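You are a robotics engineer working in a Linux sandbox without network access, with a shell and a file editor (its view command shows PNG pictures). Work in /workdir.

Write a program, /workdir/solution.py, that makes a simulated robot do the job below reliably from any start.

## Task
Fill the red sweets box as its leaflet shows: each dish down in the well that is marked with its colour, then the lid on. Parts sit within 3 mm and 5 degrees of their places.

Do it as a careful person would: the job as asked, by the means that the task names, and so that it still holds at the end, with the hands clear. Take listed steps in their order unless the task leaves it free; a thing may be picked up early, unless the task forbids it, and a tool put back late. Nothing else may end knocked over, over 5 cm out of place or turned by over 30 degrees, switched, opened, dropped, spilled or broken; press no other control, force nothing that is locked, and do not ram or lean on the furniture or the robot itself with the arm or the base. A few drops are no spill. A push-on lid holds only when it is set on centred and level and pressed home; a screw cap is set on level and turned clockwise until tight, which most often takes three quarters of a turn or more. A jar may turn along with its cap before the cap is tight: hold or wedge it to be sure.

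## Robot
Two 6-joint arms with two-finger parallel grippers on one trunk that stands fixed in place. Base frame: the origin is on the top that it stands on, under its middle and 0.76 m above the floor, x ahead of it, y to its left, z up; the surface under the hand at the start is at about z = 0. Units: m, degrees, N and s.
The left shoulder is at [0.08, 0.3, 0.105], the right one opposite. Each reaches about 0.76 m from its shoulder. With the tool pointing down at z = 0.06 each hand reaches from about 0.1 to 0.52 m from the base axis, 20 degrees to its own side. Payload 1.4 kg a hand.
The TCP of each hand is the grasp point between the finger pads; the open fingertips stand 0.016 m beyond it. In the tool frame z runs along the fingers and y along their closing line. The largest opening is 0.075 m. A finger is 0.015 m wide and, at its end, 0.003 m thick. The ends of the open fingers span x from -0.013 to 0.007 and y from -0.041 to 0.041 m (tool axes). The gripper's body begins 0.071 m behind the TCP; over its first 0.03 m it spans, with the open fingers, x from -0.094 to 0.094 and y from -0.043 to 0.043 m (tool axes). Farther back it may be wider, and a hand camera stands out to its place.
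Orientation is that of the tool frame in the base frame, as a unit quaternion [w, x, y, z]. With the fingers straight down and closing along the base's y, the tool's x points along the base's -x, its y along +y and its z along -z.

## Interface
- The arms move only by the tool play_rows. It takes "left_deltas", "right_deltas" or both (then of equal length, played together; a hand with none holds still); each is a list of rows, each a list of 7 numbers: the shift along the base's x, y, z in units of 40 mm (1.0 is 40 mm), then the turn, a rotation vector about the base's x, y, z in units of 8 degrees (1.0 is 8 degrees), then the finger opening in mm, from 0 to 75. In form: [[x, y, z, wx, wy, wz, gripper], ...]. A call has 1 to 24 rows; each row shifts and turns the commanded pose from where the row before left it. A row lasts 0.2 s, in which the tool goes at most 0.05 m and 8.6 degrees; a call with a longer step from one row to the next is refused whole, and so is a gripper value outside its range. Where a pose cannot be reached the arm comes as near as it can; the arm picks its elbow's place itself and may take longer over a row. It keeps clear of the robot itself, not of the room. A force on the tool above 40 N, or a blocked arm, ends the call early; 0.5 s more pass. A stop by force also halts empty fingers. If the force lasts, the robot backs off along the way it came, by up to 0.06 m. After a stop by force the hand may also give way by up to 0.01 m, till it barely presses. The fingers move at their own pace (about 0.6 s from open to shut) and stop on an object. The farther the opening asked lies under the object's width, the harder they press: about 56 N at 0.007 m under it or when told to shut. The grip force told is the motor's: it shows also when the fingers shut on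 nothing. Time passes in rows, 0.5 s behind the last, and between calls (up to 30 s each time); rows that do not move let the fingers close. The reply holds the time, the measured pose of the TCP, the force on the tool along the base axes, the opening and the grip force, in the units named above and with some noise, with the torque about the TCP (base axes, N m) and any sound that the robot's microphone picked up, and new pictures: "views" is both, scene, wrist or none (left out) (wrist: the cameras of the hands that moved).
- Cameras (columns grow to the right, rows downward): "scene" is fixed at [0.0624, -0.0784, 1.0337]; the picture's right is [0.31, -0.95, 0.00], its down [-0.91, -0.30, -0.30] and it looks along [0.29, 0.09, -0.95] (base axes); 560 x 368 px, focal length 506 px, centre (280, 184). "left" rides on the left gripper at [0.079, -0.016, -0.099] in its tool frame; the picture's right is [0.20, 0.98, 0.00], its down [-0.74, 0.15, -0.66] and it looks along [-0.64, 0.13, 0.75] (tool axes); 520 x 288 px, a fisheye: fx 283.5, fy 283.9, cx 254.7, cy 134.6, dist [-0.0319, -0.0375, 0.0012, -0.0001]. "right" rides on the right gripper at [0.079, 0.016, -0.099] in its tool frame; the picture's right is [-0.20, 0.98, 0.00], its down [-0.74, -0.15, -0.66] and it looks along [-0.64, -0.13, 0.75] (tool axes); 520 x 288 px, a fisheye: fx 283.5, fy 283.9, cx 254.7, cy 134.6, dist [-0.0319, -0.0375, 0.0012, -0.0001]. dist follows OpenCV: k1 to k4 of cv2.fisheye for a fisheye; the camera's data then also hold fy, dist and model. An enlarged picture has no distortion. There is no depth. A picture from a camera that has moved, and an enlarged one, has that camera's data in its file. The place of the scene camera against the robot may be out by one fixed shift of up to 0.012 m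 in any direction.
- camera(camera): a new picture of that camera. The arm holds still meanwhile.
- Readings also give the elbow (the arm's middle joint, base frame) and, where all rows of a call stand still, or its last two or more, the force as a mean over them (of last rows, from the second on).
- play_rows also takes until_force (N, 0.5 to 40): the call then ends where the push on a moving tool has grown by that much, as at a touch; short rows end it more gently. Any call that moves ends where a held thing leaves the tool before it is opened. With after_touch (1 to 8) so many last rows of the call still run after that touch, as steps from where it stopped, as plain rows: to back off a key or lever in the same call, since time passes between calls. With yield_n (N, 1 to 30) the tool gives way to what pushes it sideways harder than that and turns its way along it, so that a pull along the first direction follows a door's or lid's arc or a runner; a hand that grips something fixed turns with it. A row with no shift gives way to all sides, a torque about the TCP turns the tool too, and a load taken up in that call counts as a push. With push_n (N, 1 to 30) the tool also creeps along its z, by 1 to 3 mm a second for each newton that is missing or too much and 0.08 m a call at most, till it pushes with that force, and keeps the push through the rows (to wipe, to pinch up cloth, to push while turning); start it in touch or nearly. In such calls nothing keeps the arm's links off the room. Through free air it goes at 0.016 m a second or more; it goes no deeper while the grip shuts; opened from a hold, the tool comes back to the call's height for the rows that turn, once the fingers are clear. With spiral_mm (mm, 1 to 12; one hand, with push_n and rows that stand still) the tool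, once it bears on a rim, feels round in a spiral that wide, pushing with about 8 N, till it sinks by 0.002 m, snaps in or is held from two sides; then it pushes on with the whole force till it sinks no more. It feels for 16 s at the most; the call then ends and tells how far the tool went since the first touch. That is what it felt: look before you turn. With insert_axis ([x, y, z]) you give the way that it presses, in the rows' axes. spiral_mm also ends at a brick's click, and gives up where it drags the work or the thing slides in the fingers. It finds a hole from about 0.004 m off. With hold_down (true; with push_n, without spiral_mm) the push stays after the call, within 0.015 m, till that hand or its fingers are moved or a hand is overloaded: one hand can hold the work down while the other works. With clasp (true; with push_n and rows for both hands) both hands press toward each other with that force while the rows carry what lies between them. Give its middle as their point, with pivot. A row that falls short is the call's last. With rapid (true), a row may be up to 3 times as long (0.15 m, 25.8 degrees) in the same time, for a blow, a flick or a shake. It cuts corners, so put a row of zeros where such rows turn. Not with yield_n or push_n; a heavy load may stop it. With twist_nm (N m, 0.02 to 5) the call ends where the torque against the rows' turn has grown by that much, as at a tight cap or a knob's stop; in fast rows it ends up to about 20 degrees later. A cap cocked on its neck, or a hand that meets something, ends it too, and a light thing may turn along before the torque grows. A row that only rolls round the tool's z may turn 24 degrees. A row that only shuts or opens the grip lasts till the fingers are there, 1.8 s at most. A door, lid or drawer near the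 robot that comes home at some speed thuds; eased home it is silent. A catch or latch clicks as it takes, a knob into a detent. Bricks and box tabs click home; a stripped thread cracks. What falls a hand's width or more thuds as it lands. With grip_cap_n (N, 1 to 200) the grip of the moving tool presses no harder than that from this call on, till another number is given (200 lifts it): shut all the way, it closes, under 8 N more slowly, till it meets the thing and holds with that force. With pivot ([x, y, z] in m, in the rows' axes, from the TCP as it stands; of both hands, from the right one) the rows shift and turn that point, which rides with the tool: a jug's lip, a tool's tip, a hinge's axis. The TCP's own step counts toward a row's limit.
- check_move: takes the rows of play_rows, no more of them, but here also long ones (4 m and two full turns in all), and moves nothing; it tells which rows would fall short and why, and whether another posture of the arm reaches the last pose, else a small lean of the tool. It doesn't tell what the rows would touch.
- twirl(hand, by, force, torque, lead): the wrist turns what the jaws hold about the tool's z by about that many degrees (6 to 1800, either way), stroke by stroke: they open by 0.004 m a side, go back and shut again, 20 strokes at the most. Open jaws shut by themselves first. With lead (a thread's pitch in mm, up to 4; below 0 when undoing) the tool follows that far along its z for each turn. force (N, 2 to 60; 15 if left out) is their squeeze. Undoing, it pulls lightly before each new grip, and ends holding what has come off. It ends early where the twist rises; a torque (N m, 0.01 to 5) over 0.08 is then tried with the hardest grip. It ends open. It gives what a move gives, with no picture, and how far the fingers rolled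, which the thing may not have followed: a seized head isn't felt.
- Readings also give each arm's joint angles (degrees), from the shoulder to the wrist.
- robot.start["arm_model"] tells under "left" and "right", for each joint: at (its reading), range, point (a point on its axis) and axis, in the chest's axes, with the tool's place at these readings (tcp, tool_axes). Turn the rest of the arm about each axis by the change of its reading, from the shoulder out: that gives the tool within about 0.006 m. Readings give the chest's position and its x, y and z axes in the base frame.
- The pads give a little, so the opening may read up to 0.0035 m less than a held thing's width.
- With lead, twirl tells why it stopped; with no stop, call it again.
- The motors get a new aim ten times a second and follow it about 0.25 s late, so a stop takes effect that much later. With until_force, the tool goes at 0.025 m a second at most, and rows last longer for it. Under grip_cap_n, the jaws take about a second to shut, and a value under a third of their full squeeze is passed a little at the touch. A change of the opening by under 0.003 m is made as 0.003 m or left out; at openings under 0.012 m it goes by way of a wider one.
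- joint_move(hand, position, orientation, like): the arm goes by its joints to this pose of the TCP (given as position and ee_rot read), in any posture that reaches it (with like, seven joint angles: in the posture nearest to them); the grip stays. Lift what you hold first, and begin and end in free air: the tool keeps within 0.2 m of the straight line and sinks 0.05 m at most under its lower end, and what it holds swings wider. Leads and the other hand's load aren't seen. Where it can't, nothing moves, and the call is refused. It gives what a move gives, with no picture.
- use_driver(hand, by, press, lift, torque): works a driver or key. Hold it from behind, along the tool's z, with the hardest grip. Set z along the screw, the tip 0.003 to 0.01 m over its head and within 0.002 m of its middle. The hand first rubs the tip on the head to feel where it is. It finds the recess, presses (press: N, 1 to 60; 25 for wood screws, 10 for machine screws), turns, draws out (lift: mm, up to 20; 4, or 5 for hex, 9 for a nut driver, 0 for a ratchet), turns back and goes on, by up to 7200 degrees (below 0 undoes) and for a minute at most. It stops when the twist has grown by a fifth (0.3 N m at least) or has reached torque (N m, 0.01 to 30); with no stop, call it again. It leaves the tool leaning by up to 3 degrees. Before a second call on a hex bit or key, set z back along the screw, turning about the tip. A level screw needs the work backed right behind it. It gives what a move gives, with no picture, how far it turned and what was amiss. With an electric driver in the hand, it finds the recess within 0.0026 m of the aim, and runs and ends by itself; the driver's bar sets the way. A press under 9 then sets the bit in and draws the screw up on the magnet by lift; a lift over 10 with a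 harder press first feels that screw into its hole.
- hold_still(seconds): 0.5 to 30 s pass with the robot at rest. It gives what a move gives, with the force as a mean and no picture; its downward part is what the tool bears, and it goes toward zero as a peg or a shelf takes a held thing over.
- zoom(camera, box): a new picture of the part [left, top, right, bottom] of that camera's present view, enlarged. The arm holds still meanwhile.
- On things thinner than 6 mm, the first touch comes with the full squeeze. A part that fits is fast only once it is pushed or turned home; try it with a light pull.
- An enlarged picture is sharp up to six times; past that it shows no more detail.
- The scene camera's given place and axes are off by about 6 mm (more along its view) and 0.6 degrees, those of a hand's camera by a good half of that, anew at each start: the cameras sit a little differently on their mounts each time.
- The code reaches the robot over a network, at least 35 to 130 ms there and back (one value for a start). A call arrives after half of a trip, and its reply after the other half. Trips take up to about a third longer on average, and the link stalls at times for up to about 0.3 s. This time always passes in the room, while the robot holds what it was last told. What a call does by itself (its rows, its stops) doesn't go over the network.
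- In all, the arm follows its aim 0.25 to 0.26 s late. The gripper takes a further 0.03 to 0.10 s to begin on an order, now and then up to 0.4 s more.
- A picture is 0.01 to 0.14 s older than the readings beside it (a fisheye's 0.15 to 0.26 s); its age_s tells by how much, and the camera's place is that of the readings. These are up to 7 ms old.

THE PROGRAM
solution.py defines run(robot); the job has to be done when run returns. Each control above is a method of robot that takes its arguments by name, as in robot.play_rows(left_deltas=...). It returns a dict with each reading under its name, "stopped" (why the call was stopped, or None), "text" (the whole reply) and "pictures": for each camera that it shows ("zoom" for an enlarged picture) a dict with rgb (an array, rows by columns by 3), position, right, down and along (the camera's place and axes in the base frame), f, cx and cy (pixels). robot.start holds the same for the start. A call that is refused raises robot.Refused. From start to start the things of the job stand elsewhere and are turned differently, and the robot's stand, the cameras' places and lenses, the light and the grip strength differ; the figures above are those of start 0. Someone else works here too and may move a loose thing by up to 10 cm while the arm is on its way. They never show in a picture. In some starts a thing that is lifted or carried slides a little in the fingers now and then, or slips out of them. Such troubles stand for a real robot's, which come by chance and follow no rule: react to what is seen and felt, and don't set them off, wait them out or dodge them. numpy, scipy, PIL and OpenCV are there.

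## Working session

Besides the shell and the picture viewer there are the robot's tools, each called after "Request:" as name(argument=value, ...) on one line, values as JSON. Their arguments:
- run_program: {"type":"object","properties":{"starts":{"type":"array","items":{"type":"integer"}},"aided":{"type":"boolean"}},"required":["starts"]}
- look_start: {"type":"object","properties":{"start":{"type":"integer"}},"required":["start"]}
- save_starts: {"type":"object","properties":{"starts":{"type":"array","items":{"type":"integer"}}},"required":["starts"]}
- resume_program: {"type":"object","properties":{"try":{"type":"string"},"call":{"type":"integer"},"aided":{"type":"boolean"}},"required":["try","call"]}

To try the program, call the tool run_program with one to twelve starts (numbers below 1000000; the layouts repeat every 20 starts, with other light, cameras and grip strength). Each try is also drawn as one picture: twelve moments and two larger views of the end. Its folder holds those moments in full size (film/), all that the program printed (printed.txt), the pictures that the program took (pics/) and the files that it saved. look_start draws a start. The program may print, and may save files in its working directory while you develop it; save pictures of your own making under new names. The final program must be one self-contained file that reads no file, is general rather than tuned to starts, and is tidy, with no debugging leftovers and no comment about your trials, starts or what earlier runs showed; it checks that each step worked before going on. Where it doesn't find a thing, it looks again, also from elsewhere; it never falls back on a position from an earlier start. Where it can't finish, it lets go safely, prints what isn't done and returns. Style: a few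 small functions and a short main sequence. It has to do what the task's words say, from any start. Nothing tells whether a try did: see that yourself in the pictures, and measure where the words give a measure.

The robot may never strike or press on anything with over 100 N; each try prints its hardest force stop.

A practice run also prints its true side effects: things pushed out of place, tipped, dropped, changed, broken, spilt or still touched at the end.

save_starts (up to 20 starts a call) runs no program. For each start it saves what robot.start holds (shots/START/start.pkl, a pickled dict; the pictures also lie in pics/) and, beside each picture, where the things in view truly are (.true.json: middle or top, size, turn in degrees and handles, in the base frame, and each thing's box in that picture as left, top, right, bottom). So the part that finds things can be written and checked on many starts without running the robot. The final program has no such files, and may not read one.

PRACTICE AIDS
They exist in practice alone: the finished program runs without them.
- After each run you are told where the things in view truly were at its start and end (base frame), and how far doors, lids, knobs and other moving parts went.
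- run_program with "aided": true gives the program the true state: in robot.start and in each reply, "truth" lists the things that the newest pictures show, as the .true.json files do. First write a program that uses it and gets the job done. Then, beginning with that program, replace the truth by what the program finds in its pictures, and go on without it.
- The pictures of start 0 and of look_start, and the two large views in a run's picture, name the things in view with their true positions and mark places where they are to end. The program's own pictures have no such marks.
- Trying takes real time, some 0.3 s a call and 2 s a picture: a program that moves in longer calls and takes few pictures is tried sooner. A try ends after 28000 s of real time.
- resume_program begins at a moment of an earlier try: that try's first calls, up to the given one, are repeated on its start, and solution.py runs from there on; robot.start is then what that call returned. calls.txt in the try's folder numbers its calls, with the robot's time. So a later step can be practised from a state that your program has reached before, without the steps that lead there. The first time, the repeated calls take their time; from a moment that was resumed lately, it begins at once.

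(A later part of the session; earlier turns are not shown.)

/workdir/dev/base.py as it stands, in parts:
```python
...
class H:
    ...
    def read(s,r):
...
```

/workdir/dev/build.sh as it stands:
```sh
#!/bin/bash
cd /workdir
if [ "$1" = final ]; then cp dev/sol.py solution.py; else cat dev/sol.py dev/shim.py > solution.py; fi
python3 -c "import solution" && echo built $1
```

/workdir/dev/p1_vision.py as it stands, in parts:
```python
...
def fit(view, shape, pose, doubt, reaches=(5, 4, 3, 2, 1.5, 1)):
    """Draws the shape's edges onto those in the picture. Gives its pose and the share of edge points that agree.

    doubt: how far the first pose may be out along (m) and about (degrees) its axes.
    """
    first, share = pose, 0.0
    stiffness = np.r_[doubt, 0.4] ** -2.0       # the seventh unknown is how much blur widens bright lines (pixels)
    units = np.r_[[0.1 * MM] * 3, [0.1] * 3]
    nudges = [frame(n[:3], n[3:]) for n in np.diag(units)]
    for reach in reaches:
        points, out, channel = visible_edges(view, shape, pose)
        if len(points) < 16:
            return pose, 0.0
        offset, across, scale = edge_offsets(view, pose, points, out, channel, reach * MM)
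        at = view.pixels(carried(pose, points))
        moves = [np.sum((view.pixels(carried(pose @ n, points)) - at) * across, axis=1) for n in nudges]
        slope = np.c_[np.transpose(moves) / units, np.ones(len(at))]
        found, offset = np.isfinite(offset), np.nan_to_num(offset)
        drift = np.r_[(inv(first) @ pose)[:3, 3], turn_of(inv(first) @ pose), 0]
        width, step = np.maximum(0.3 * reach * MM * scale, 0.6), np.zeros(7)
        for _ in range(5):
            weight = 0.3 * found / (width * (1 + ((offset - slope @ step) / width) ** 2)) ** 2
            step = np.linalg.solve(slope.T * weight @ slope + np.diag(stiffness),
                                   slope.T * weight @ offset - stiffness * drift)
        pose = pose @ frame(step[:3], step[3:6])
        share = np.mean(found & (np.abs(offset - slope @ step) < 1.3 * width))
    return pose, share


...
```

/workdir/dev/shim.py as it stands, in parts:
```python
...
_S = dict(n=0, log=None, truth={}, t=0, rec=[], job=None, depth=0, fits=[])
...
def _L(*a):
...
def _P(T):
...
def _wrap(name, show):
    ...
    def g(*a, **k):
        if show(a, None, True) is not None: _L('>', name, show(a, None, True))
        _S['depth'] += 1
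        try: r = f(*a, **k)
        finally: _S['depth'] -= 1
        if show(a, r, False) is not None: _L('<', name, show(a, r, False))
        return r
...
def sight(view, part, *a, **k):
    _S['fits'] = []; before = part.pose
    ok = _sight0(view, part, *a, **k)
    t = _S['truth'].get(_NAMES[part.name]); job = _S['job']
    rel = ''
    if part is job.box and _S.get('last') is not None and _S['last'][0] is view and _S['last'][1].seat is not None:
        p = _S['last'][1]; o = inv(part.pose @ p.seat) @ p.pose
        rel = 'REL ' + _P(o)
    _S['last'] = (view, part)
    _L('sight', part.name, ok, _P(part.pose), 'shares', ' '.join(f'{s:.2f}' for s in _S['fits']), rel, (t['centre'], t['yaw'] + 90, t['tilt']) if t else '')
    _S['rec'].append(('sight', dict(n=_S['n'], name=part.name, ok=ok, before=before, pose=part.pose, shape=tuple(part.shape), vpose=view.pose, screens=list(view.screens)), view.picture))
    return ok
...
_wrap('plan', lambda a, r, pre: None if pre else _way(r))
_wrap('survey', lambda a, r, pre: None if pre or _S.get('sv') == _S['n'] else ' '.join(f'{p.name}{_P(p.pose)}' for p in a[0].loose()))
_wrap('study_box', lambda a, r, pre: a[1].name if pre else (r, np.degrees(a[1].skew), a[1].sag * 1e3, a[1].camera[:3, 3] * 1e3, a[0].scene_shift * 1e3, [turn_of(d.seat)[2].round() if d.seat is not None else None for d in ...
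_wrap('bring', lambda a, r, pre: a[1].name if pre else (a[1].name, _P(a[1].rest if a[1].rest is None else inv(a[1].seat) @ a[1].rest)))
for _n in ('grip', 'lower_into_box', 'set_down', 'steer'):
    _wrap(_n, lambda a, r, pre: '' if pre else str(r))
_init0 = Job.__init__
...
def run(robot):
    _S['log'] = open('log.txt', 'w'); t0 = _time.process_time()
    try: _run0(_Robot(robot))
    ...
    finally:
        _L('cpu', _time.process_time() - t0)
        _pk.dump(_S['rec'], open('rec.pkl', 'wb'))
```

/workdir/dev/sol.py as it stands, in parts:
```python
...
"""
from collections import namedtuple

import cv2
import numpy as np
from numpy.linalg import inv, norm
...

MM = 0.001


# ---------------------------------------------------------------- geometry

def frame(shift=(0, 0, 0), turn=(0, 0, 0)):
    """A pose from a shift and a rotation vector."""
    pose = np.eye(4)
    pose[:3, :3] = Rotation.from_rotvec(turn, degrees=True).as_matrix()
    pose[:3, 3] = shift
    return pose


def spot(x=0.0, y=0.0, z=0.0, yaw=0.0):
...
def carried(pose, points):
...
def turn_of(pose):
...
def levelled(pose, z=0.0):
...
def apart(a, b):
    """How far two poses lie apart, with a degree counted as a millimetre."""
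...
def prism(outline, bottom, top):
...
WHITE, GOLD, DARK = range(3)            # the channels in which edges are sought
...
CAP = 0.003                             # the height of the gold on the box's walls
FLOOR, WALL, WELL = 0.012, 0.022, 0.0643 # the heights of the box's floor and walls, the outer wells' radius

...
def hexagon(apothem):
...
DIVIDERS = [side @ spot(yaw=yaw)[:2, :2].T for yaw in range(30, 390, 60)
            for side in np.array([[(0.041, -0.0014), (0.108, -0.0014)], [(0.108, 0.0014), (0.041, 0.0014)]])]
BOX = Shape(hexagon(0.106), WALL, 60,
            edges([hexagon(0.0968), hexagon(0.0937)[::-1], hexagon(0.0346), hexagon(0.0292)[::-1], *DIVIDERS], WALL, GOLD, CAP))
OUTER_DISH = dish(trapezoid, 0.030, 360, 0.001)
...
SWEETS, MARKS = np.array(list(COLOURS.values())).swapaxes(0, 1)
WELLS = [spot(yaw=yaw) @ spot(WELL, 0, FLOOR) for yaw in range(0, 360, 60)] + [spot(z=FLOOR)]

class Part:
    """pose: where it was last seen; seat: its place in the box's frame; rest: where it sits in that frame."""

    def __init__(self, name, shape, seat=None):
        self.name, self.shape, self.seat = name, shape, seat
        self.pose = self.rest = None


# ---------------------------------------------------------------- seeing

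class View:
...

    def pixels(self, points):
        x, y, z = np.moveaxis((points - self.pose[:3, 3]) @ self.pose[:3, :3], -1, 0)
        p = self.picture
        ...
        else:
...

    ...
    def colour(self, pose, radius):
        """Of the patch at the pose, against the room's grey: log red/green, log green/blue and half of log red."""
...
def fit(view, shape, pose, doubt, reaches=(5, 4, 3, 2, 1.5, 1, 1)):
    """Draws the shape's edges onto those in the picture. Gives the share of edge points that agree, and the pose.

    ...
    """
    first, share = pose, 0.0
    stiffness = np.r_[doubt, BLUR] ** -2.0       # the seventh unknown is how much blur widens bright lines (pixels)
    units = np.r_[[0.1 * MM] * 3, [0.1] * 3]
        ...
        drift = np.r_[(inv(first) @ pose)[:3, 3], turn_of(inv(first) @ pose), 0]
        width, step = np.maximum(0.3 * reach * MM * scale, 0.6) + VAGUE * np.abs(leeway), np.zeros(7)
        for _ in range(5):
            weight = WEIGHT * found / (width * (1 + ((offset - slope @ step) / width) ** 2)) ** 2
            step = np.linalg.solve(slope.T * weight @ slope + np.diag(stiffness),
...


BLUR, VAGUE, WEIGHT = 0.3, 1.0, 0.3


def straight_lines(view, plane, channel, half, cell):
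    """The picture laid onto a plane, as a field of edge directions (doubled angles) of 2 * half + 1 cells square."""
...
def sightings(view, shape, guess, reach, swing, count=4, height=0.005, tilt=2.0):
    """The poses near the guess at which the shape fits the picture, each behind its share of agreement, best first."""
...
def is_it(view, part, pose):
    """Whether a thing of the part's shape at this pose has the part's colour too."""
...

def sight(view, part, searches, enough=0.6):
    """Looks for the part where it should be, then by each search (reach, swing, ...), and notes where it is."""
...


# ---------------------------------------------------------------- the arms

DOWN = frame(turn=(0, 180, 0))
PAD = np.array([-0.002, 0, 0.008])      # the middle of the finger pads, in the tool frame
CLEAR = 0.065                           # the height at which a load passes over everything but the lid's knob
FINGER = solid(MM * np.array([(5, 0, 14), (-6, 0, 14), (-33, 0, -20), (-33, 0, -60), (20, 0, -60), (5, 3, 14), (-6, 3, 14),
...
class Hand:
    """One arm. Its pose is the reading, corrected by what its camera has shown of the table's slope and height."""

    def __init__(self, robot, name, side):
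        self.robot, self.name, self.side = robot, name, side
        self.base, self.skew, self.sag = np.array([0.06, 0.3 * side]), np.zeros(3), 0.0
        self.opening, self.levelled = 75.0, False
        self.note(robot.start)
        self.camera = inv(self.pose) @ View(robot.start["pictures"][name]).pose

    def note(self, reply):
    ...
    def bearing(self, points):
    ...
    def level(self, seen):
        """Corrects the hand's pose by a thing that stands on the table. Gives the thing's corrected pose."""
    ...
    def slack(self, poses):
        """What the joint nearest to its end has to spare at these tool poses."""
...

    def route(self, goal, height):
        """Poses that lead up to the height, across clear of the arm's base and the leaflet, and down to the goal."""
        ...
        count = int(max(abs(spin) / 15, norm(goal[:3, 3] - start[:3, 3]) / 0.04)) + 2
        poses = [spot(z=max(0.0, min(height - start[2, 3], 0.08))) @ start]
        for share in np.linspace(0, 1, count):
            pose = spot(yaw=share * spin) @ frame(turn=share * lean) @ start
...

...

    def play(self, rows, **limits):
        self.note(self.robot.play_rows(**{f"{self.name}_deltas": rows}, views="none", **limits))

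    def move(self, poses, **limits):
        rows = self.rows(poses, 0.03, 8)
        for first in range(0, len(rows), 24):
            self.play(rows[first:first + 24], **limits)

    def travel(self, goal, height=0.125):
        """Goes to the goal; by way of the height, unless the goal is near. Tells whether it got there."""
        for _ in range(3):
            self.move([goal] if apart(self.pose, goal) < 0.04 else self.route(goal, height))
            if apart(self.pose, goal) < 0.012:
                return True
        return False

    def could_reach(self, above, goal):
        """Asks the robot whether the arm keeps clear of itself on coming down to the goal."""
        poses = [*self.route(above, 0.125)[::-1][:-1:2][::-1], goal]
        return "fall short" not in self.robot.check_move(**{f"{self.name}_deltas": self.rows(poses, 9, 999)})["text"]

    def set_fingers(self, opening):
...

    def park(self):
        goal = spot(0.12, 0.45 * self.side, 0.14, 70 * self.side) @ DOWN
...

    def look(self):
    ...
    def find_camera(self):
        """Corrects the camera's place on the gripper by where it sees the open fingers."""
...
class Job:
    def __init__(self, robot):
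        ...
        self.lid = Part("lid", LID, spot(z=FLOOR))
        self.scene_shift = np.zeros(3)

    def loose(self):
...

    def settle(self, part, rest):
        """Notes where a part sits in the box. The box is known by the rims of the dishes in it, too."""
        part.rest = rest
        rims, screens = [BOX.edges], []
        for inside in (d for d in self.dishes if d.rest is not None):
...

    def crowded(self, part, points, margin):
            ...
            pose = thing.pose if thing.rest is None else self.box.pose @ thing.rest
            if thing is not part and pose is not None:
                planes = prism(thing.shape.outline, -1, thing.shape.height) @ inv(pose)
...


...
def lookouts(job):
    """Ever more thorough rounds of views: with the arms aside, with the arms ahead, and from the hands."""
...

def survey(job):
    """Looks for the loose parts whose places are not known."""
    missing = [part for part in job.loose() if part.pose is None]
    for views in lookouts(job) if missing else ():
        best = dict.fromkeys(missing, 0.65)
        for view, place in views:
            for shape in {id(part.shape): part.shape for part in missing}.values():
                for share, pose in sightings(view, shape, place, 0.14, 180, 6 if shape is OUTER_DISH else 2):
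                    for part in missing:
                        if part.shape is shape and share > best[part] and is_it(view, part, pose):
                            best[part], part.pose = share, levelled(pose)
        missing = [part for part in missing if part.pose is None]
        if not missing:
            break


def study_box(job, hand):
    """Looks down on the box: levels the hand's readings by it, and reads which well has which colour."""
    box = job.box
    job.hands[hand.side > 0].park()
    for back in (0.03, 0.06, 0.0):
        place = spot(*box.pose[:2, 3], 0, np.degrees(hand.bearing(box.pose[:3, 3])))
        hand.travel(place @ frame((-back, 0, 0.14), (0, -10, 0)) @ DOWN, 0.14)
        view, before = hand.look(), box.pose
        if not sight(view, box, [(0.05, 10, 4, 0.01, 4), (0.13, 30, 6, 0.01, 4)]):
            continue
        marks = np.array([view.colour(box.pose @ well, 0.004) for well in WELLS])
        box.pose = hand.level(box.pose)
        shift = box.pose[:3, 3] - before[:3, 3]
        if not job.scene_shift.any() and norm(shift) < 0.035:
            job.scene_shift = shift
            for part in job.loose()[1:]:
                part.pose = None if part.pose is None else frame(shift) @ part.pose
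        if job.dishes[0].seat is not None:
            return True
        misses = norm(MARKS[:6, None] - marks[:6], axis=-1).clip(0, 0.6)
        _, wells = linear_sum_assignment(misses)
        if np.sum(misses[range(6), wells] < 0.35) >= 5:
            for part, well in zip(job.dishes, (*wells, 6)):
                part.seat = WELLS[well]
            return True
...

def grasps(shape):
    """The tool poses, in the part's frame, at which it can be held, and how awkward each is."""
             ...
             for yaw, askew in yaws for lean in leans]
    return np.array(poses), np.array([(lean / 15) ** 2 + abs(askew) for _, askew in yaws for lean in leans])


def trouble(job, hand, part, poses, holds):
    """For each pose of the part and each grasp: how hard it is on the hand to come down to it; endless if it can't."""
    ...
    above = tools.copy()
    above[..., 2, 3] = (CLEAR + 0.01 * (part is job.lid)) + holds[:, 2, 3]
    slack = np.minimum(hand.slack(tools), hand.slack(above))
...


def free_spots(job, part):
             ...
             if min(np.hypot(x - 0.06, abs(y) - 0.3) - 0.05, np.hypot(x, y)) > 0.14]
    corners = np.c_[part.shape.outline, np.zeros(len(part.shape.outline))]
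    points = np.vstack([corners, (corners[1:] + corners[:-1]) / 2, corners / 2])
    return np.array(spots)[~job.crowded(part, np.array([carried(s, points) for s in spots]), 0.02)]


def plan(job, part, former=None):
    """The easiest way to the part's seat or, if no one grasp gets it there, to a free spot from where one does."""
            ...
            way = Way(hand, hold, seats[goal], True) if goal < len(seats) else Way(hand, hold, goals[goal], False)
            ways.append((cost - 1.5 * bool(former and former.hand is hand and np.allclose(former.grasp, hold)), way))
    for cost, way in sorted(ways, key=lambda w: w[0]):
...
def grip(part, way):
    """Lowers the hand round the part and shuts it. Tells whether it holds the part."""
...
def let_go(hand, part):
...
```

View /workdir/tmp/a.png

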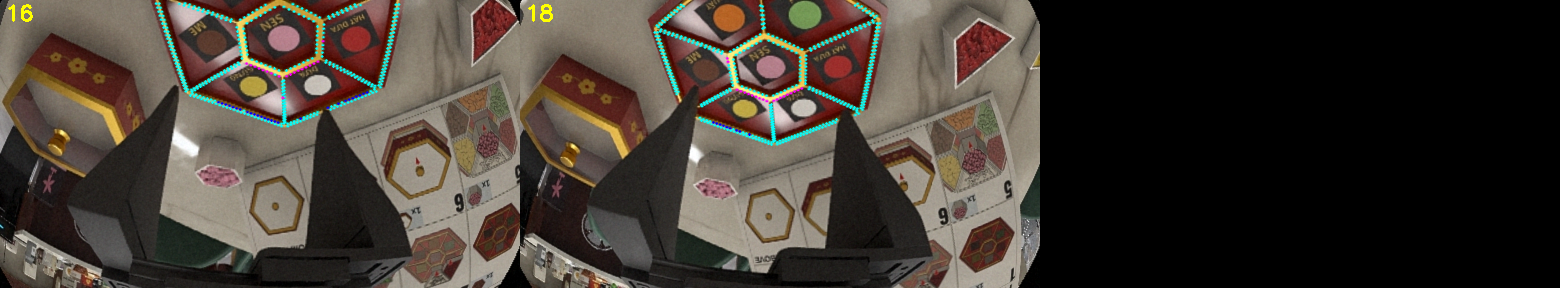

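```bash
cd /workdir/dev; cp sol.py sol_v1.py; python3 - <<'E'
s=open('sol.py').read()
def rep(a,b,n=1):
    global s
    assert s.count(a)>=1,a
    s=s.replace(a,b)
def between(a,b,new):
    global s
    i=s.index(a); j=s.index(b,i) if b else len(s)
    s=s[:i]+new+s[j:]
rep("from collections import namedtuple\n","from collections import namedtuple\nfrom contextlib import suppress\nfrom copy import copy\n")
rep('''MM = 0.001

''','''MM = 0.001


class Setback(Exception):
    """A step did not work."""


def require(condition, trouble):
    if not condition:
        raise Setback(trouble)

''')
rep("FLOOR, WALL, WELL = 0.012, 0.022, 0.0643 # the heights of the box's floor and walls, the outer wells' radius",
    "FLOOR, WALL = 0.012, 0.022              # the heights of the box's floor and walls\nWELL = 0.0643                           # from the box's middle to an outer well's")
rep('''hexagon(0.0292)[::-1], *DIVIDERS], WALL, GOLD, CAP))''','''hexagon(0.0292)[::-1], *DIVIDERS], WALL, GOLD, CAP),
            [prism(hexagon(0.095), 0, WALL - CAP)])''')
between("class Part:","# ---------------------------------------------------------------- seeing",'''class Part:
    """pose: where it was last seen; seat: its place in the box's frame; rest: where it sits in that frame."""

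    def __init__(self, name, shape, seat=None):
        self.name, self.shape, self.seat = name, shape, seat
        self.pose, self.lost, self.rest = spot(), True, None
        self.corners = np.c_[shape.outline, np.zeros(len(shape.outline))]


''')
rep('''    def pixels(self, points):''','''    def behind(self, part):
        """The same view with the part in the way."""
        view = copy(self)
        view.screens = [*self.screens, *((planes, part.pose) for planes in part.shape.screens)]
        return view

    def pixels(self, points):''')
rep("np.r_[doubt, BLUR] ** -2.0 ","np.r_[doubt, 0.3] ** -2.0  ")
rep(" + VAGUE * np.abs(leeway)"," + 1.5 * np.abs(leeway)")
rep("weight = WEIGHT * found","weight = 0.3 * found")
rep("BLUR, VAGUE, WEIGHT = 0.3, 1.0, 0.3\n\n\n","")
between("def sight(view","# ---------------------------------------------------------------- the arms",'''def sight(view, part, *searches):
    """Looks for the part where it should be, then by each search (see sightings). Notes where it is, if it is seen."""
    found, enough = [fit(view, part.shape, part.pose, (0.005, 0.005, 0.005, 3, 3, 3))], 0.85
    for search in (*searches, None):
        good = [(share, pose) for share, pose in found if share > enough and is_it(view, part, pose)]
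        if good:
            part.pose = max(good, key=lambda f: f[0])[1]
            return True
        if search:
            found, enough = found + sightings(view, part.shape, part.pose, *search), 0.68
    return False


def sight_fallen(view, part):
    """Looks for a part that may lie on the table or on the box, level or aslant."""
    found = [f for z in (0, FLOOR, WALL, 0.04) for turn in ((0, 0), (15, 0), (-15, 0), (0, 15), (0, -15))[:5 if z else 1]
             for f in sightings(view, part.shape, levelled(part.pose, z) @ frame(turn=(*turn, 0)), 0.07, 60, 2, 0.01, 10)
             if f[0] > 0.5 and is_it(view, part, f[1])]
    if found:
        part.pose = max(found, key=lambda f: f[0])[1]
    return bool(found) and sight(view, part, (0.006, 5))


''')
rep("CLEAR = 0.065                           # the height at which a load passes over everything but the lid's knob",
    "CLEAR = 0.07                            # the height at which a dish passes over everything but the lid's knob")
rep('''        self.opening, self.levelled = 75.0, False
''','''        self.opening, self.levelled, self.load = 75.0, False, None
''')
rep('''"""One arm. Its pose is the reading, corrected by what its camera has shown of the table's slope and height."""''',
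'''"""One arm. Its pose is the reading, corrected by what its camera has shown of the table's slope and height.

    load: the pose of the part that it holds, in the tool frame.
    """''')
rep('''        poses = [spot(z=max(0.0, min(height - start[2, 3], 0.08))) @ start]
''','''        poses = [self.raised(height - start[2, 3])]
''')
rep('''    def route(self, goal, height):''','''    def raised(self, lift):
        """The pose that much above the present one, or as high as the arm gets."""
        poses = [spot(z=z) @ self.pose for z in np.linspace(max(lift, 0), 0, 12)]
        return next((pose for pose in poses if self.slack(pose) > 1), self.pose)

    def route(self, goal, height):''')
between("    def play(self, rows","    def could_reach",'''    def play(self, rows, **limits):
        """Tells whether the rows ran to their end."""
        reply = self.robot.play_rows(**{f"{self.name}_deltas": rows}, views="none", **limits)
        self.note(reply)
        require(self.load is None or self.gap > 0.008, "it slipped out of the fingers")
        return not reply["stopped"]

    def move(self, poses, **limits):
        rows = self.rows(poses, 0.03, 8)
        return all(self.play(rows[first:first + 24], **limits) for first in range(0, len(rows), 24))

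    def travel(self, goal, height=0.125):
        """Goes to the goal; by way of the height, unless the goal is near. Tells whether it got there."""
        for _ in range(3):
            self.move([goal] if apart(self.pose, goal) < 0.04 else self.route(goal, height))
            if apart(self.pose, goal) < 0.012:
                return True
        return False

''')
rep('''    def park(self):''','''    def let_go(self):
        self.load = None
        self.set_fingers(min(self.gap / MM + 10, 75))
        self.move([self.raised(0.05)])

    def park(self):''')
rep('''        self.scene_shift = np.zeros(3)
''','''        self.scene_shift, self.tried = np.zeros(3), []
''')
rep("rims, screens = [BOX.edges], []","rims, screens = [BOX.edges], [*BOX.screens]")
rep("if thing is not part and pose is not None:","if thing is not part and not thing.lost:")
between("def survey(job):","def grasps(shape):",'''def survey(job):
    """Looks for the parts whose places are not known."""
    missing = [part for part in job.loose() if part.lost]
    for views in lookouts(job) if missing else ():
        best = dict.fromkeys(missing, 0.65)
        for view, place in views:
            place[:3, :3] = levelled(job.box.pose)[:3, :3]      # so that the wells keep their numbers
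            for shape in {id(part.shape): part.shape for part in missing}.values():
                for share, pose in sightings(view, shape, place, 0.14, 180, 6 if shape is OUTER_DISH else 2):
                    for part in missing:
                        if part.shape is shape and share > best[part] and is_it(view, part, pose):
                            best[part], part.pose, part.lost = share, levelled(pose), False
        missing = [part for part in missing if part.lost]
        if not missing:
            break


def read_marks(job, view):
    """Gives each dish the well that is marked with its colour, if the view shows the marks clearly."""
    marks = np.array([view.colour(job.box.pose @ well, 0.004) for well in WELLS[:6]])
    misses = norm(MARKS[:6, None] - marks, axis=-1).clip(0, 0.6)
    _, wells = linear_sum_assignment(misses)
    if np.sum(misses[range(6), wells] < 0.35) >= 5:
        for part, well in zip(job.dishes, (*wells, 6)):
            part.seat = WELLS[well]


def study_box(job, hand):
    """Looks down on the box: reads its marks, and corrects the hand's readings and the scene camera's by it."""
    box = job.box
    job.hands[hand.side > 0].park()
    for back in (0.065, 0.09, 0.04):
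        place = spot(*box.pose[:2, 3], 0, np.degrees(hand.bearing(box.pose[:3, 3])))
        hand.travel(place @ frame((-back, 0, 0.14), (0, -10, 0)) @ DOWN, 0.14)
        view, before = hand.look(), box.pose
        if not sight(view, box, (0.05, 10, 4, 0.01, 4), (0.13, 30, 6, 0.01, 4)):
            continue
        if job.dishes[0].seat is None:
            read_marks(job, view)
        box.pose = hand.level(box.pose)
        shift = box.pose[:3, 3] - before[:3, 3]
        if not job.scene_shift.any() and norm(shift) < 0.035:
            job.scene_shift = shift
            for part in job.loose()[1:]:
                part.pose = frame(shift) @ part.pose
        if job.dishes[0].seat is not None:
            return
    box.lost = True
    raise Setback("the box and its marks are not in sight")


''')
rep("[(lean / 15) ** 2 + abs(askew)","[((lean + 8) / 15) ** 2 + abs(askew)")
rep("    above[..., 2, 3] = (CLEAR + 0.01 * (part is job.lid)) + holds[:, 2, 3]","    above[..., 2, 3] = job.clear(part) + holds[:, 2, 3]")
rep('''    def settle(self, part, rest):''','''    def clear(self, part):
        """The height at which the part is carried."""
        return CLEAR + 0.01 * (part is self.lid)

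    def settle(self, part, rest):''')
rep('''    corners = np.c_[part.shape.outline, np.zeros(len(part.shape.outline))]
    points = np.vstack([corners, (corners[1:] + corners[:-1]) / 2, corners / 2])
''','''    points = np.vstack([part.corners, (part.corners[1:] + part.corners[:-1]) / 2, part.corners / 2])
''')
rep("def plan(job, part, former=None):","def plan(job, part):")
between("            ways.append((cost - 1.5",None,'''            tries = sum(old.hand is hand and old.direct and np.allclose(old.grasp, hold) for old in job.tried)
            ways.append((cost + 1.5 * tries, way))
    for cost, way in sorted(ways, key=lambda w: w[0]):
        tool = part.pose @ way.grasp
        if cost < np.inf and way.hand.could_reach(spot(z=CLEAR) @ tool, tool):
            return way
    part.lost = True
    raise Setback("no hand reaches it")


def steer(hand, part, aim, tolerance):
    """Looks and moves in turn till the tool is where aim() wants it, as measured at the part's corners."""
    for attempt in range(8):
        target = aim()
        corners = carried(part.pose, part.corners)
        misses = (carried(target @ inv(hand.pose), corners) - corners) * (1, 1, 0.3)
        if norm(misses, axis=1).max() < tolerance * (1 + attempt / 8):
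            return
        hand.move([target], **({"until_force": 15} if target[2, 3] < hand.pose[2, 3] - 0.008 else {}))
    raise Setback("the hand does not get to its place")


def approach(job, part):
    """Brings an open hand above the part, following it if it has been moved. Gives the way to go on by."""
    for _ in range(5):
        way = plan(job, part)
        hand, before = way.hand, part.pose
        if not hand.levelled:
            study_box(job, hand)
            continue
        job.hands[hand.side > 0].park()
        hand.opening = 68.0
        arrived = hand.travel(spot(z=CLEAR) @ part.pose @ way.grasp)
        view = hand.look().behind(job.box)
        part.lost = not (sight(view, part, (0.035, 15), (0.13, 180, 6)) or sight_fallen(view, part))
        require(not part.lost, "it is not where it was")
        if arrived and apart(before, part.pose) < 0.02:
            return way
    raise Setback("the hand does not get above it")


def watch_load(job, hand, part):
    """Finds where the held part lies in the hand. Gives the view."""
    view, part.pose = hand.look(), hand.pose @ hand.load
    require(sight(view.behind(job.box), part, (0.01, 10), (0.025, 25, 6, 0.01, 10)), "it is not seen in the hand")
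    hand.load = inv(hand.pose) @ part.pose
    return view


def pick_up(job, part, way):
    hand = way.hand

    def aim():
        require(sight(hand.look().behind(job.box), part, (0.015, 10)), "it is not where it was")
        return part.pose @ spot(z=0.03) @ way.grasp

    steer(hand, part, aim, 2.5 * MM)
    hand.move([part.pose @ way.grasp], until_force=12)
    hand.set_fingers(0)
    require(abs(hand.gap - part.shape.grip[1]) < 0.008, "the fingers missed it")
    hand.load = inv(hand.pose) @ part.pose
    hand.move([hand.raised(max(job.clear(part) - part.pose[2, 3], 0.04))])
    watch_load(job, hand, part)


def carry(job, hand, part, place):
    """Takes the held part to above the place; higher up where the way leads over the lid's knob."""
    goal = spot(z=job.clear(part) - place[2, 3]) @ place @ inv(hand.load)
    passing = min(norm(pose[:2, 3] - job.lid.pose[:2, 3]) for pose in hand.route(goal, goal[2, 3]))
    hand.travel(goal, goal[2, 3] + 0.03 * (part is not job.lid and passing < 0.1))


def set_down(job, hand, part, place):
    """Puts the held part on the table."""
    carry(job, hand, part, place)
    with suppress(Setback):
        watch_load(job, hand, part)
    part.pose = levelled(hand.pose @ hand.load)
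    hand.move([spot(z=-0.005) @ part.pose @ inv(hand.load)], until_force=8)
    hand.let_go()


def seated(job, part):
    """Whether the part was last seen in its seat with all its corners down."""
    off = inv(job.box.pose @ part.seat) @ part.pose
    return norm(off[:2, 3]) < 0.005 and np.abs(carried(off, part.corners)[:, 2]).max() < 0.005


def lower_into_box(job, part, way):
    """Steers the held part down into its seat; where it catches, lifts it and tries again."""
    hand, box = way.hand, job.box

    def aim(height, *searches):
        box.lost = not sight(watch_load(job, hand, part).behind(part), box, (0.015, 6), *searches)
        require(not box.lost, "the box is not where it was")
        return box.pose @ way.goal @ spot(z=height) @ inv(hand.load)

    carry(job, hand, part, box.pose @ way.goal)
    hand.move([aim(job.clear(part) - FLOOR, (0.04, 10), (0.13, 30, 6))])
    steer(hand, part, lambda: aim(0.036), 2.5 * MM)
    for _ in range(3):
        steer(hand, part, lambda: aim(0.015), 1.0 * MM)
        hand.move([spot(z=(box.pose @ way.goal - part.pose)[2, 3] - 0.002) @ hand.pose], until_force=10)
        aim(0)
        if seated(job, part):
            return
        hand.move([hand.raised(0.008)])
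    raise Setback("it does not go down")


def check_seat(job, hand, part):
    """Makes sure that the part sits in its seat now that it is let go, and notes just where."""
    view, box = hand.look(), job.box
    require(sight(view.behind(box), part, (0.015, 10)) and sight(view.behind(part), box, (0.015, 6))
            and seated(job, part), "it is not seen in its seat")
    down = box.pose @ levelled(inv(box.pose) @ part.pose, FLOOR)
    _, pose = fit(view.behind(box), part.shape, down, (0.003, 0.003, 0.0001, 0.05, 0.05, 2), (3, 2, 1.5, 1, 1))
    job.settle(part, levelled(inv(box.pose) @ pose, FLOOR))


def bring(job, part):
    """Takes the part to its seat, or one leg of the way there."""
    survey(job)
    require(not (part.lost or job.box.lost), "it or the box is not to be found")
    if part.seat is None:
        study_box(job, job.hands[int(job.box.pose[1, 3] < -0.05)])
    way = approach(job, part)
    job.tried.append(way)
    pick_up(job, part, way)
    if way.direct:
        lower_into_box(job, part, way)
        way.hand.let_go()
        check_seat(job, way.hand, part)
    else:
        set_down(job, way.hand, part, way.goal)


def recover(job, hand, part):
    """After a setback: puts down what the hand still holds, and gets it clear."""
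    if hand.load is not None:
        with suppress(Setback):
            hand.move([hand.raised(job.clear(part) - (hand.pose @ hand.load)[2, 3])])
            spots = free_spots(job, part)
            costs = trouble(job, hand, part, spots, inv(hand.load)[None])[:, 0]
            set_down(job, hand, part, spots[np.argmin(costs + [10 * apart(part.pose, place) for place in spots])])
    if hand.load is not None:
        part.pose = levelled(hand.pose @ hand.load, WALL)
    if hand.opening == 0 or hand.pose[2, 3] < 0.09:
        hand.let_go()


def put_in(job, part):
    """Tells whether the part has got into its seat."""
    job.tried = []
    for _ in range(8):
        try:
            bring(job, part)
        except (Setback, job.robot.Refused) as setback:
            print(f"{part.name}: {setback}")
            for hand in job.hands:
                recover(job, hand, part)
        if part.rest is not None:
            return True
    return False


def run(robot):
    job = Job(robot)
    for hand in job.hands:
        hand.find_camera()
    done = all(put_in(job, part) for part in (*job.dishes, job.lid))
    for hand in job.hands:
        hand.park()
    print("The box is filled and closed." if done else f"Not in place: {', '.join(p.name for p in job.loose()[1:])}.")
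''')
open('sol.py','w').write(s)
s=open('shim.py').read()
s=s.replace("""for _n in ('grip', 'lower_into_box', 'set_down', 'steer'):""","""for _n in ('pick_up', 'lower_into_box', 'set_down', 'steer', 'check_seat', 'sight_fallen'):""")
s=s.replace("_S['last'][0] is view and","_S['last'][0].picture is view.picture and")
s=s.replace("""        finally: _S['depth'] -= 1
""","""        except Setback as e: _L('! SETBACK', name, e); raise
        finally: _S['depth'] -= 1
""")
s=s.replace("(t['centre'], t['yaw'] + 90, t['tilt']) if t else ''","(t['centre'], t['yaw'] + 90, t['tilt']) if t else ''")
s=s.replace("lambda a, r, pre: '' if pre else str(r))","lambda a, r, pre: '' if pre else None)")
s=s.replace("_wrap('survey', lambda a, r, pre: None if pre or _S.get('sv') == _S['n'] else","_wrap('survey', lambda a, r, pre: _S.__setitem__('sv', _S['n']) if pre else None if _S.get('sv') == _S['n'] else")
s=s.replace("f'{p.name}{_P(p.pose)}'","f'{p.name}{_P(None if p.lost else p.pose)}'")
s=s.replace("[turn_of(d.seat)[2].round() if","[int(turn_of(d.seat)[2].round()) if").replace("a[1].sag * 1e3,","round(float(a[1].sag) * 1e3, 1),")
s=s.replace("_L('cpu', _time.process_time() - t0)","_L('cpu', _time.process_time() - t0); print('calls', _S['n'], 'cpu', int(_time.process_time() - t0))")
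open('shim.py','w').write(s)
E
cat tplan.py; ./build.sh
```

```text
from sol import *
import pickle,json,glob,time,sys
NAMES = {'red': 'melon seed dish', 'white': 'coconut dish', 'orange': 'kumquat dish', 'green': 'winter melon dish', 'yellow': 'ginger dish','brown': 'tamarind dish', 'pink': 'lotus seed dish', 'lid': 'sweets box lid', 'box': 'sweets box base'}
class R:
    def __init__(s,st): s.start=st
    def check_move(s,**k): 
        assert len(list(k.values())[0])<=24
        return {'text':''}
for s in range(20):
    st=pickle.load(open(f'../shots/{s}/start.pkl','rb')); th={}
    for f in glob.glob(f'../shots/{s}/pics/*.true.json'):
        for t in json.load(open(f))['things']: th[t['name']]=t
    job=Job(R(st))
    for p in job.loose():
        t=th.get(NAMES[p.name]); p.pose=spot(*t['centre'][:2],0,t['yaw']+90) if t else spot(.18,.36)
    for d,w in zip(job.dishes,(1,0,3,2,5,4,6)): d.seat=WELLS[w]
    out=[];t0=time.time()
    for p in (*job.dishes,job.lid):
        o=p.name+':'
        for i in range(3):
            w=plan(job,p)
            if w is None: o+='NONE';break
            g=job.box.pose@w.goal if w.direct else w.goal
            h=np.array([w.grasp])
            o+=f"{w.hand.name[0].upper()}{np.degrees(np.arcsin(w.grasp[2,0])):.0f}[{trouble(job,w.hand,p,p.pose,h)[0,0]:.0f},{trouble(job,w.hand,p,g,h)[0,0]:.0f}]"
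            if w.direct: job.settle(p,w.goal);break
            p.pose=w.goal;o+=f"({g[0,3]:.2f},{g[1,3]:.2f})"
        out.append(o)
    print(s,*out,f'{time.time()-t0:.1f}s')
built
```

```bash
cd /workdir/dev; python3 - <<'E'
s=open('sol.py').read()
s=s.replace('''        if arrived and apart(before, part.pose) < 0.02:
            return way
''','''        if not arrived:
            job.tried.append(way)
        elif apart(before, part.pose) < 0.02:
            return way
''')
open('sol.py','w').write(s)
s=open('tplan.py').read()
s=s.replace("if t else spot(.18,.36)","if t else spot(.18,.36); p.lost=False")
s=s.replace("""            w=plan(job,p)
            if w is None: o+='NONE';break
""","""            try: w=plan(job,p)
            except Setback: o+='NONE';break
""").replace("o=p.name+':'","o=p.name[:2]+':'")
open('tplan.py','w').write(s)
E
python3 tplan.py; ./build.sh
```

```text
0 re:L-10[1,1] wh:R-20[1,1] or:L-0[3,2] gr:L-0[1,1] ye:L30[1,3] br:L-10[1,2] pi:R10[1,1] li:R20[2,2] 1.4s
1 re:L-10[1,1] wh:L-20[1,1] or:L10[1,1](0.21,0.15)L-0[1,1] gr:L10[1,1] ye:L30[1,2] br:L-10[1,1] pi:R-10[1,1] li:R-20[1,1] 1.9s
2 re:L-10[1,1] wh:L-20[1,1] or:L-0[1,1] gr:L-0[1,1] ye:L10[1,1](0.42,0.35)L30[1,2] br:L-10[1,1] pi:R-10[1,1] li:R20[2,2] 2.2s
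3 re:L10[1,1] wh:L-0[1,1] or:L-10[5,1] gr:L-0[1,2] ye:L-10[1,1] br:L10[1,1] pi:R20[3,1] li:R20[2,1] 1.5s
4 re:L-10[1,1] wh:L-20[1,1] or:L-0[1,1] gr:L10[2,1] ye:L30[1,2] br:L-10[1,1] pi:R-10[1,1] li:R20[2,2] 1.9s
5 re:L-10[2,1] wh:L-20[1,1] or:L-0[4,1] gr:L-0[1,1] ye:L30[1,2] br:L-10[1,1] pi:R-10[1,1] li:R-20[1,1] 1.8s
6 re:L-10[1,1] wh:R-20[1,1] or:L-0[3,1] gr:L10[1,1] ye:L10[3,1](0.42,0.35)L30[1,2] br:L-10[1,1] pi:R-10[1,1] li:R20[1,2] 1.9s
7 re:L-10[1,1] wh:L10[1,1](0.25,0.25)L-20[1,1] or:L-0[1,1] gr:L10[1,1] ye:L30[1,2] br:L-10[1,1] pi:R20[2,1] li:R-20[1,1] 1.9s
8 re:L-10[1,1] wh:L-20[1,1] or:L-0[1,1] gr:L10[1,1] ye:L30[1,2] br:L-10[1,1] pi:R20[1,1] li:R-20[1,1] 1.5s
9 re:L-10[1,1] wh:L-0[1,1](0.18,0.05)R-20[1,1] or:L-0[2,1] gr:L10[1,1] ye:L30[2,2] br:L-10[4,1] pi:R-10[1,1] li:R20[2,2] 1.6s
10 re:L10[1,1] wh:L-0[1,1] or:L-0[1,1] gr:L-0[1,1] ye:L-0[1,1](0.42,0.35)L-0[1,1] br:L10[1,1] pi:L20[2,1] li:R20[1,2] 1.4s
11 re:L-10[1,1] wh:L-20[1,1] or:L-0[2,1] gr:L10[1,1] ye:L20[1,2] br:L-10[1,1] pi:R-10[1,1] li:R-20[1,1] 1.9s
12 re:L-10[1,1] wh:L-20[1,1] or:L-0[1,1] gr:L-0[1,1] ye:L20[4,6] br:L-10[1,1] pi:R10[1,1] li:R20[2,2] 1.5s
13 re:L-10[1,1] wh:L-20[1,1] or:L-0[2,1] gr:L10[1,1] ye:L10[1,1](0.21,0.10)R-10[1,1] br:L-10[1,1] pi:R-10[1,1] li:R-20[1,1] 1.7s
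14 re:L-10[1,1] wh:L-20[1,1] or:L-0[1,1] gr:L10[1,1] ye:L30[1,2] br:L-10[1,1] pi:R10[1,1] li:R30[1,2] 1.5s
15 re:L-10[1,1] wh:L-20[1,1] or:L-0[1,1] gr:L10[1,1] ye:L30[1,2] br:L-10[1,1] pi:R-10[1,1] li:R20[2,2] 1.6s
16 re:L-10[1,1] wh:L-20[1,1] or:L-0[1,1] gr:L10[1,1] ye:L30[1,2] br:L-0[1,1](0.18,0.10)R10[1,1] pi:R-10[1,1] li:R20[2,2] 2.3s
17 re:L-10[1,1] wh:L-20[1,1] or:L-0[1,1] gr:L10[1,1] ye:L30[1,2] br:L-10[1,1] pi:R-10[1,1] li:R20[2,2] 1.5s
18 re:L-10[1,1] wh:L10[1,1](0.14,0.10)R-20[1,1] or:L-0[1,1] gr:L10[1,1] ye:L30[1,2] br:L10[1,1](0.18,0.10)R10[1,1] pi:R10[1,1] li:R-20[1,1] 1.9s
19 re:L-10[1,1] wh:L-20[1,1] or:L-0[2,1] gr:L10[1,1] ye:L30[5,1](0.21,0.10)R-10[1,1] br:L-10[1,1] pi:R-10[1,1] li:R-20[1,1] 1.8s
built
```

Request:
run_program(starts=[1,5,4], aided=true)

```text
start 1: the program ran to its end; ended at 197 s after 192 calls; force stops 0; side effects: none; picture: runs/010_start1/film.png
truly, at the start (base frame, m): sweets box base middle [0.355, 0.0, 0.011], turned -90.0 degrees; coconut dish middle [0.166, 0.056, 0.015], turned -75.0 degrees; melon seed dish middle [0.417, 0.199, 0.015], turned -68.0 degrees; winter melon dish middle [0.265, 0.325, 0.015], turned -90.0 degrees; kumquat dish middle [0.182, 0.201, 0.015], turned -45.0 degrees; tamarind dish middle [0.345, 0.34, 0.015], turned -91.0 degrees; ginger dish middle [0.466, 0.342, 0.015], turned -105.0 degrees; lotus seed dish middle [0.47, -0.165, 0.023], turned -80.0 degrees; sweets box lid middle [0.283, -0.276, 0.041], turned -101.0 degrees; sweets box leaflet middle [0.619, 0.02, 0.133], turned -90.0 degrees
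truly, at the end (base frame, m): sweets box base middle [0.355, 0.0, 0.011], turned -90.0 degrees; coconut dish middle [0.419, -0.001, 0.027], turned -90.0 degrees; melon seed dish middle [0.387, 0.056, 0.027], turned -30.0 degrees; winter melon dish middle [0.265, 0.325, 0.015], turned -90.0 degrees; kumquat dish middle [0.181, 0.192, 0.015], turned -50.0 degrees; tamarind dish middle [0.345, 0.34, 0.015], turned -91.0 degrees; ginger dish middle [0.466, 0.342, 0.015], turned -105.0 degrees; lotus seed dish middle [0.47, -0.165, 0.023], turned -80.0 degrees; sweets box lid middle [0.283, -0.276, 0.041], turned -101.0 degrees
orange: it slipped out of the fingers
orange: the fingers missed it
orange: the fingers missed it
orange: the fingers missed it
orange: the fingers missed it
orange: the fingers missed it
orange: the fingers missed it
orange: the fingers missed it
Not in place: orange, green, yellow, brown, pink, lid.
calls 192 cpu 17

start 5: the program ran to its end; ended at 339 s after 302 calls; force stops 0; side effects: none; picture: runs/010_start5/film.png
truly, at the start (base frame, m): sweets box base middle [0.355, 0.0, 0.011], turned -90.0 degrees; coconut dish middle [0.139, 0.106, 0.015], turned -70.0 degrees; melon seed dish middle [0.466, 0.195, 0.015], turned -100.0 degrees; winter melon dish middle [0.203, 0.342, 0.015], turned 4.0 degrees; kumquat dish middle [0.348, 0.202, 0.015], turned -79.0 degrees; tamarind dish middle [0.349, 0.334, 0.015], turned -74.0 degrees; ginger dish middle [0.46, 0.34, 0.015], turned -102.0 degrees; lotus seed dish middle [0.47, -0.165, 0.023], turned -80.0 degrees; sweets box lid middle [0.293, -0.311, 0.041], turned -106.0 degrees; sweets box leaflet middle [0.62, 0.036, 0.133], turned -91.0 degrees;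 dining chair middle [0.55, 0.403, -0.342], turned 0.0 degrees
truly, at the end (base frame, m): sweets box base middle [0.355, 0.0, 0.011], turned -90.0 degrees; coconut dish middle [0.419, 0.001, 0.027], turned -90.0 degrees; melon seed dish middle [0.387, 0.055, 0.027], turned -30.0 degrees; winter melon dish middle [0.323, 0.056, 0.027], turned 30.0 degrees; kumquat dish middle [0.291, -0.001, 0.027], turned 90.0 degrees; tamarind dish middle [0.322, -0.055, 0.027], turned 150.0 degrees; ginger dish middle [0.388, -0.055, 0.027], turned -150.0 degrees; lotus seed dish middle [0.355, 0.001, 0.035], turned 150.0 degrees; sweets box lid middle [0.354, 0.001, 0.053], turned -90.0 degrees
yellow: the hand does not get to its place
The box is filled and closed.
calls 302 cpu 25

start 4: the program ran to its end; ended at 221 s after 183 calls; force stops 0; side effects: none; picture: runs/010_start4/film.png
truly, at the start (base frame, m): sweets box base middle [0.355, 0.0, 0.011], turned -90.0 degrees; coconut dish middle [0.169, 0.092, 0.015], turned -32.0 degrees; melon seed dish middle [0.455, 0.198, 0.015], turned -95.0 degrees; winter melon dish middle [0.17, 0.305, 0.015], turned -93.0 degrees; kumquat dish middle [0.289, 0.201, 0.015], turned -107.0 degrees; tamarind dish middle [0.33, 0.353, 0.015], turned -91.0 degrees; ginger dish middle [0.445, 0.365, 0.015], turned -85.0 degrees; lotus seed dish middle [0.47, -0.165, 0.023], turned -80.0 degrees; sweets box lid middle [0.319, -0.277, 0.041], turned -88.0 degrees; sweets box leaflet middle [0.615, 0.065, 0.133], turned -90.0 degrees
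truly, at the end (base frame, m): sweets box base middle [0.355, 0.0, 0.011], turned -90.0 degrees; coconut dish middle [0.424, 0.113, 0.023], turned -85.0 degrees; melon seed dish middle [0.387, 0.055, 0.027], turned -30.0 degrees; winter melon dish middle [0.17, 0.305, 0.015], turned -93.0 degrees; kumquat dish middle [0.289, 0.201, 0.015], turned -107.0 degrees; tamarind dish middle [0.33, 0.353, 0.015], turned -91.0 degrees; ginger dish middle [0.445, 0.365, 0.015], turned -85.0 degrees; lotus seed dish middle [0.47, -0.165, 0.023], turned -80.0 degrees; sweets box lid middle [0.254, -0.254, 0.041], turned -90.0 degrees
white: it is not seen in the hand
white: it slipped out of the fingers
white: it is not where it was
white: the hand does not get above it
white: it is not where it was
white: it is not where it was
white: it is not where it was
white: it is not where it was
Not in place: white, orange, green, yellow, brown, pink, lid.
calls 183 cpu 36
```

```bash
cd /workdir; awk '/> bring orange/{c++} c>=1 && c<=2' runs/010_start1/log.txt | cut -c1-250
```

```text
[85 91s] > bring orange
  [87 91s] < plan left direct=False grasp yaw -90 lean 10 goal (245.0,200.0,0.0 yaw -30.0 tilt 0.0,0.0)
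  [88 97s] right 24 rows d [-168.8 -346.1   46.2] [  -9.9   12.3 -115.9] -> [ 249.3 -356.   139.1] F [0.9, -0.1, 0.1] gap 0.0654  
  [89 99s] right 9 rows d [-129.6  -91.8    0. ] [  3.6   2.5 -38.7] -> [ 120.4 -450.7  139.6] F [0.3, -0.8, 0.6] gap 0.0654  
  [90 105s] left 23 rows d [  66.8 -246.9  -39.6] [  -2.1    8.6 -115.2] -> [186.4 204.3 104.7] F [0.2, -0.8, 0.3] gap 0.0684  
  [91 105s] sight orange True (184.4,208.9,1.5 yaw 43.6 tilt 0.3,-0.2) shares 1.00  ([0.182, 0.201, 0.015], 45.0, 0)
  [91 105s] > pick_up 
    [91 105s] > steer 
      [92 105s] sight orange True (185.4,208.5,2.3 yaw 43.6 tilt 0.5,-0.5) shares 1.00  ([0.182, 0.201, 0.015], 45.0, 0)
      [93 107s] left 2 rows d [ -1.4   3.8 -37.9] [ 0.7 -0.5 -1.3] -> [186.1 208.4  68.5] F [0.4, -0.1, 0.0] gap 0.0684 {'until_force': 15} 
      [94 107s] sight orange True (185.3,207.8,2.4 yaw 43.7 tilt 0.6,-0.4) shares 0.99  ([0.182, 0.201, 0.015], 45.0, 0)
    [95 109s] left 2 rows d [ -1.1  -0.6 -31.6] [-0.   0.6 -0.2] -> [184.6 208.2  37.2] F [0.1, -0.3, 1.0] gap 0.0684 {'until_force': 12} 
    [96 110s] left 3 rows d [0. 0. 0.] [0. 0. 0.] -> [184.6 208.   36.6] F [0.2, 0.4, -0.2] gap 0.0555  
    [97 112s] left 3 rows d [ 0.   0.  67.6] [-0. -0. -0.] -> [184.8 206.6 103.1] F [1.3, 0.5, 0.2] gap 0.0  stopped in row 3 (left hand): the held thing left the tool; the commanded pose is now the measured one stopped in row 3 (left hand): the held
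    [97 112s] ! SETBACK pick_up it slipped out of the fingers
  [97 112s] ! SETBACK bring it slipped out of the fingers
[98 112s] left 1 rows d [0.  0.  1.1] [ 0.  0. -0.] -> [184.9 206.5 103.6] F [-0.7, 1.2, -0.9] gap 0.0  
[99 114s] left 3 rows d [0. 0. 0.] [0. 0. 0.] -> [185.1 206.3 104. ] F [0.5, 0.0, 0.3] gap 0.0099  
[100 115s] left 2 rows d [ 0.   0.  31.8] [-0.  0. -0.] -> [184.5 205.8 135.9] F [-0.5, 0.5, -0.9] gap 0.0099  
[100 115s] > bring orange
  [101 115s] < plan left direct=False grasp yaw -90 lean -0 goal (245.0,200.0,0.0 yaw -30.0 tilt 0.0,0.0)
  [102 116s] left 2 rows d [-0.2  1.7 -9.6] [-8.  -6.8  0.3] -> [185.3 207.9 126.2] F [0.6, -1.1, 0.5] gap 0.0684  
  [103 116s] sight orange True (172.0,208.2,24.0 yaw 38.8 tilt 0.2,0.0) shares 0.66 0.89 0.78 0.71 0.90  ([0.181, 0.192, 0.015], 40.0, 0)
  [103 116s] > pick_up 
    [103 116s] > steer 
      [104 116s] sight orange True (170.8,208.9,25.8 yaw 38.7 tilt -0.1,0.2) shares 0.87  ([0.181, 0.192, 0.015], 40.0, 0)
      [105 119s] left 2 rows d [-15.6   2.8 -36.1] [-0.4 -0.1 -5.1] -> [167.8 210.9  89.8] F [1.3, -0.2, 1.1] gap 0.0684 {'until_force': 15} 
      [106 119s] sight orange True (164.0,211.8,26.2 yaw 38.3 tilt 0.4,0.4) shares 0.74 0.80 0.79 0.75 0.42  ([0.181, 0.192, 0.015], 40.0, 0)
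      [107 120s] left 1 rows d [-4.5  2.4  0.7] [ 0.2  0.4 -0.2] -> [164.7 213.1  89.6] F [0.5, -0.2, 0.7] gap 0.0684  
      [108 120s] sight orange True (175.5,199.1,24.8 yaw 37.5 tilt -3.3,-0.3) shares 0.77 0.81 0.76 0.72 0.37  ([0.181, 0.192, 0.015], 40.0, 0)
      [109 121s] left 1 rows d [ 7.2 -9.8 -0.7] [-2.3 -2.7 -1.1] -> [171.5 203.1  89.1] F [0.0, 0.1, -0.6] gap 0.0684  
      [110 121s] sight orange True (177.9,196.1,24.9 yaw 37.4 tilt -4.7,0.1) shares 0.78 0.79 0.71 0.79 0.71  ([0.181, 0.192, 0.015], 40.0, 0)
      [111 122s] left 1 rows d [ 2.2 -1.4 -0.2] [-1.1 -0.7 -0.1] -> [173.8 201.6  89.4] F [0.9, -0.3, 0.0] gap 0.0684  
      [112 122s] sight orange True (177.8,197.3,24.5 yaw 37.7 tilt -4.6,0.9) shares 0.78 0.78 0.80 0.79 0.75  ([0.181, 0.192, 0.015], 40.0, 0)
    [113 123s] left 2 rows d [  1.6  -0.3 -30.9] [-0.7  0.8  0.3] -> [174.9 201.8  71.1] F [-1.0, 1.1, 0.0] gap 0.0684 {'until_force': 12}  left hand out of reach, approached as far as the arm can: row 2 (row 2: the arm would meet the robot's body; s
    [114 125s] left 3 rows d [0. 0. 0.] [0. 0. 0.] -> [175.2 201.3  70.7] F [-0.8, 0.2, -0.1] gap 0.0  
    [114 125s] ! SETBACK pick_up the fingers missed it
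  [114 125s] ! SETBACK bring the fingers missed it
[115 126s] left 3 rows d [0. 0. 0.] [0. 0. 0.] -> [175.2 201.3  70.7] F [1.0, -0.3, 0.4] gap 0.0099  
[116 127s] left 2 rows d [ 0.  0. 50.] [-0. -0.  0.] -> [175.2 200.4 120.2] F [-0.3, 0.1, -1.0] gap 0.0099  
```

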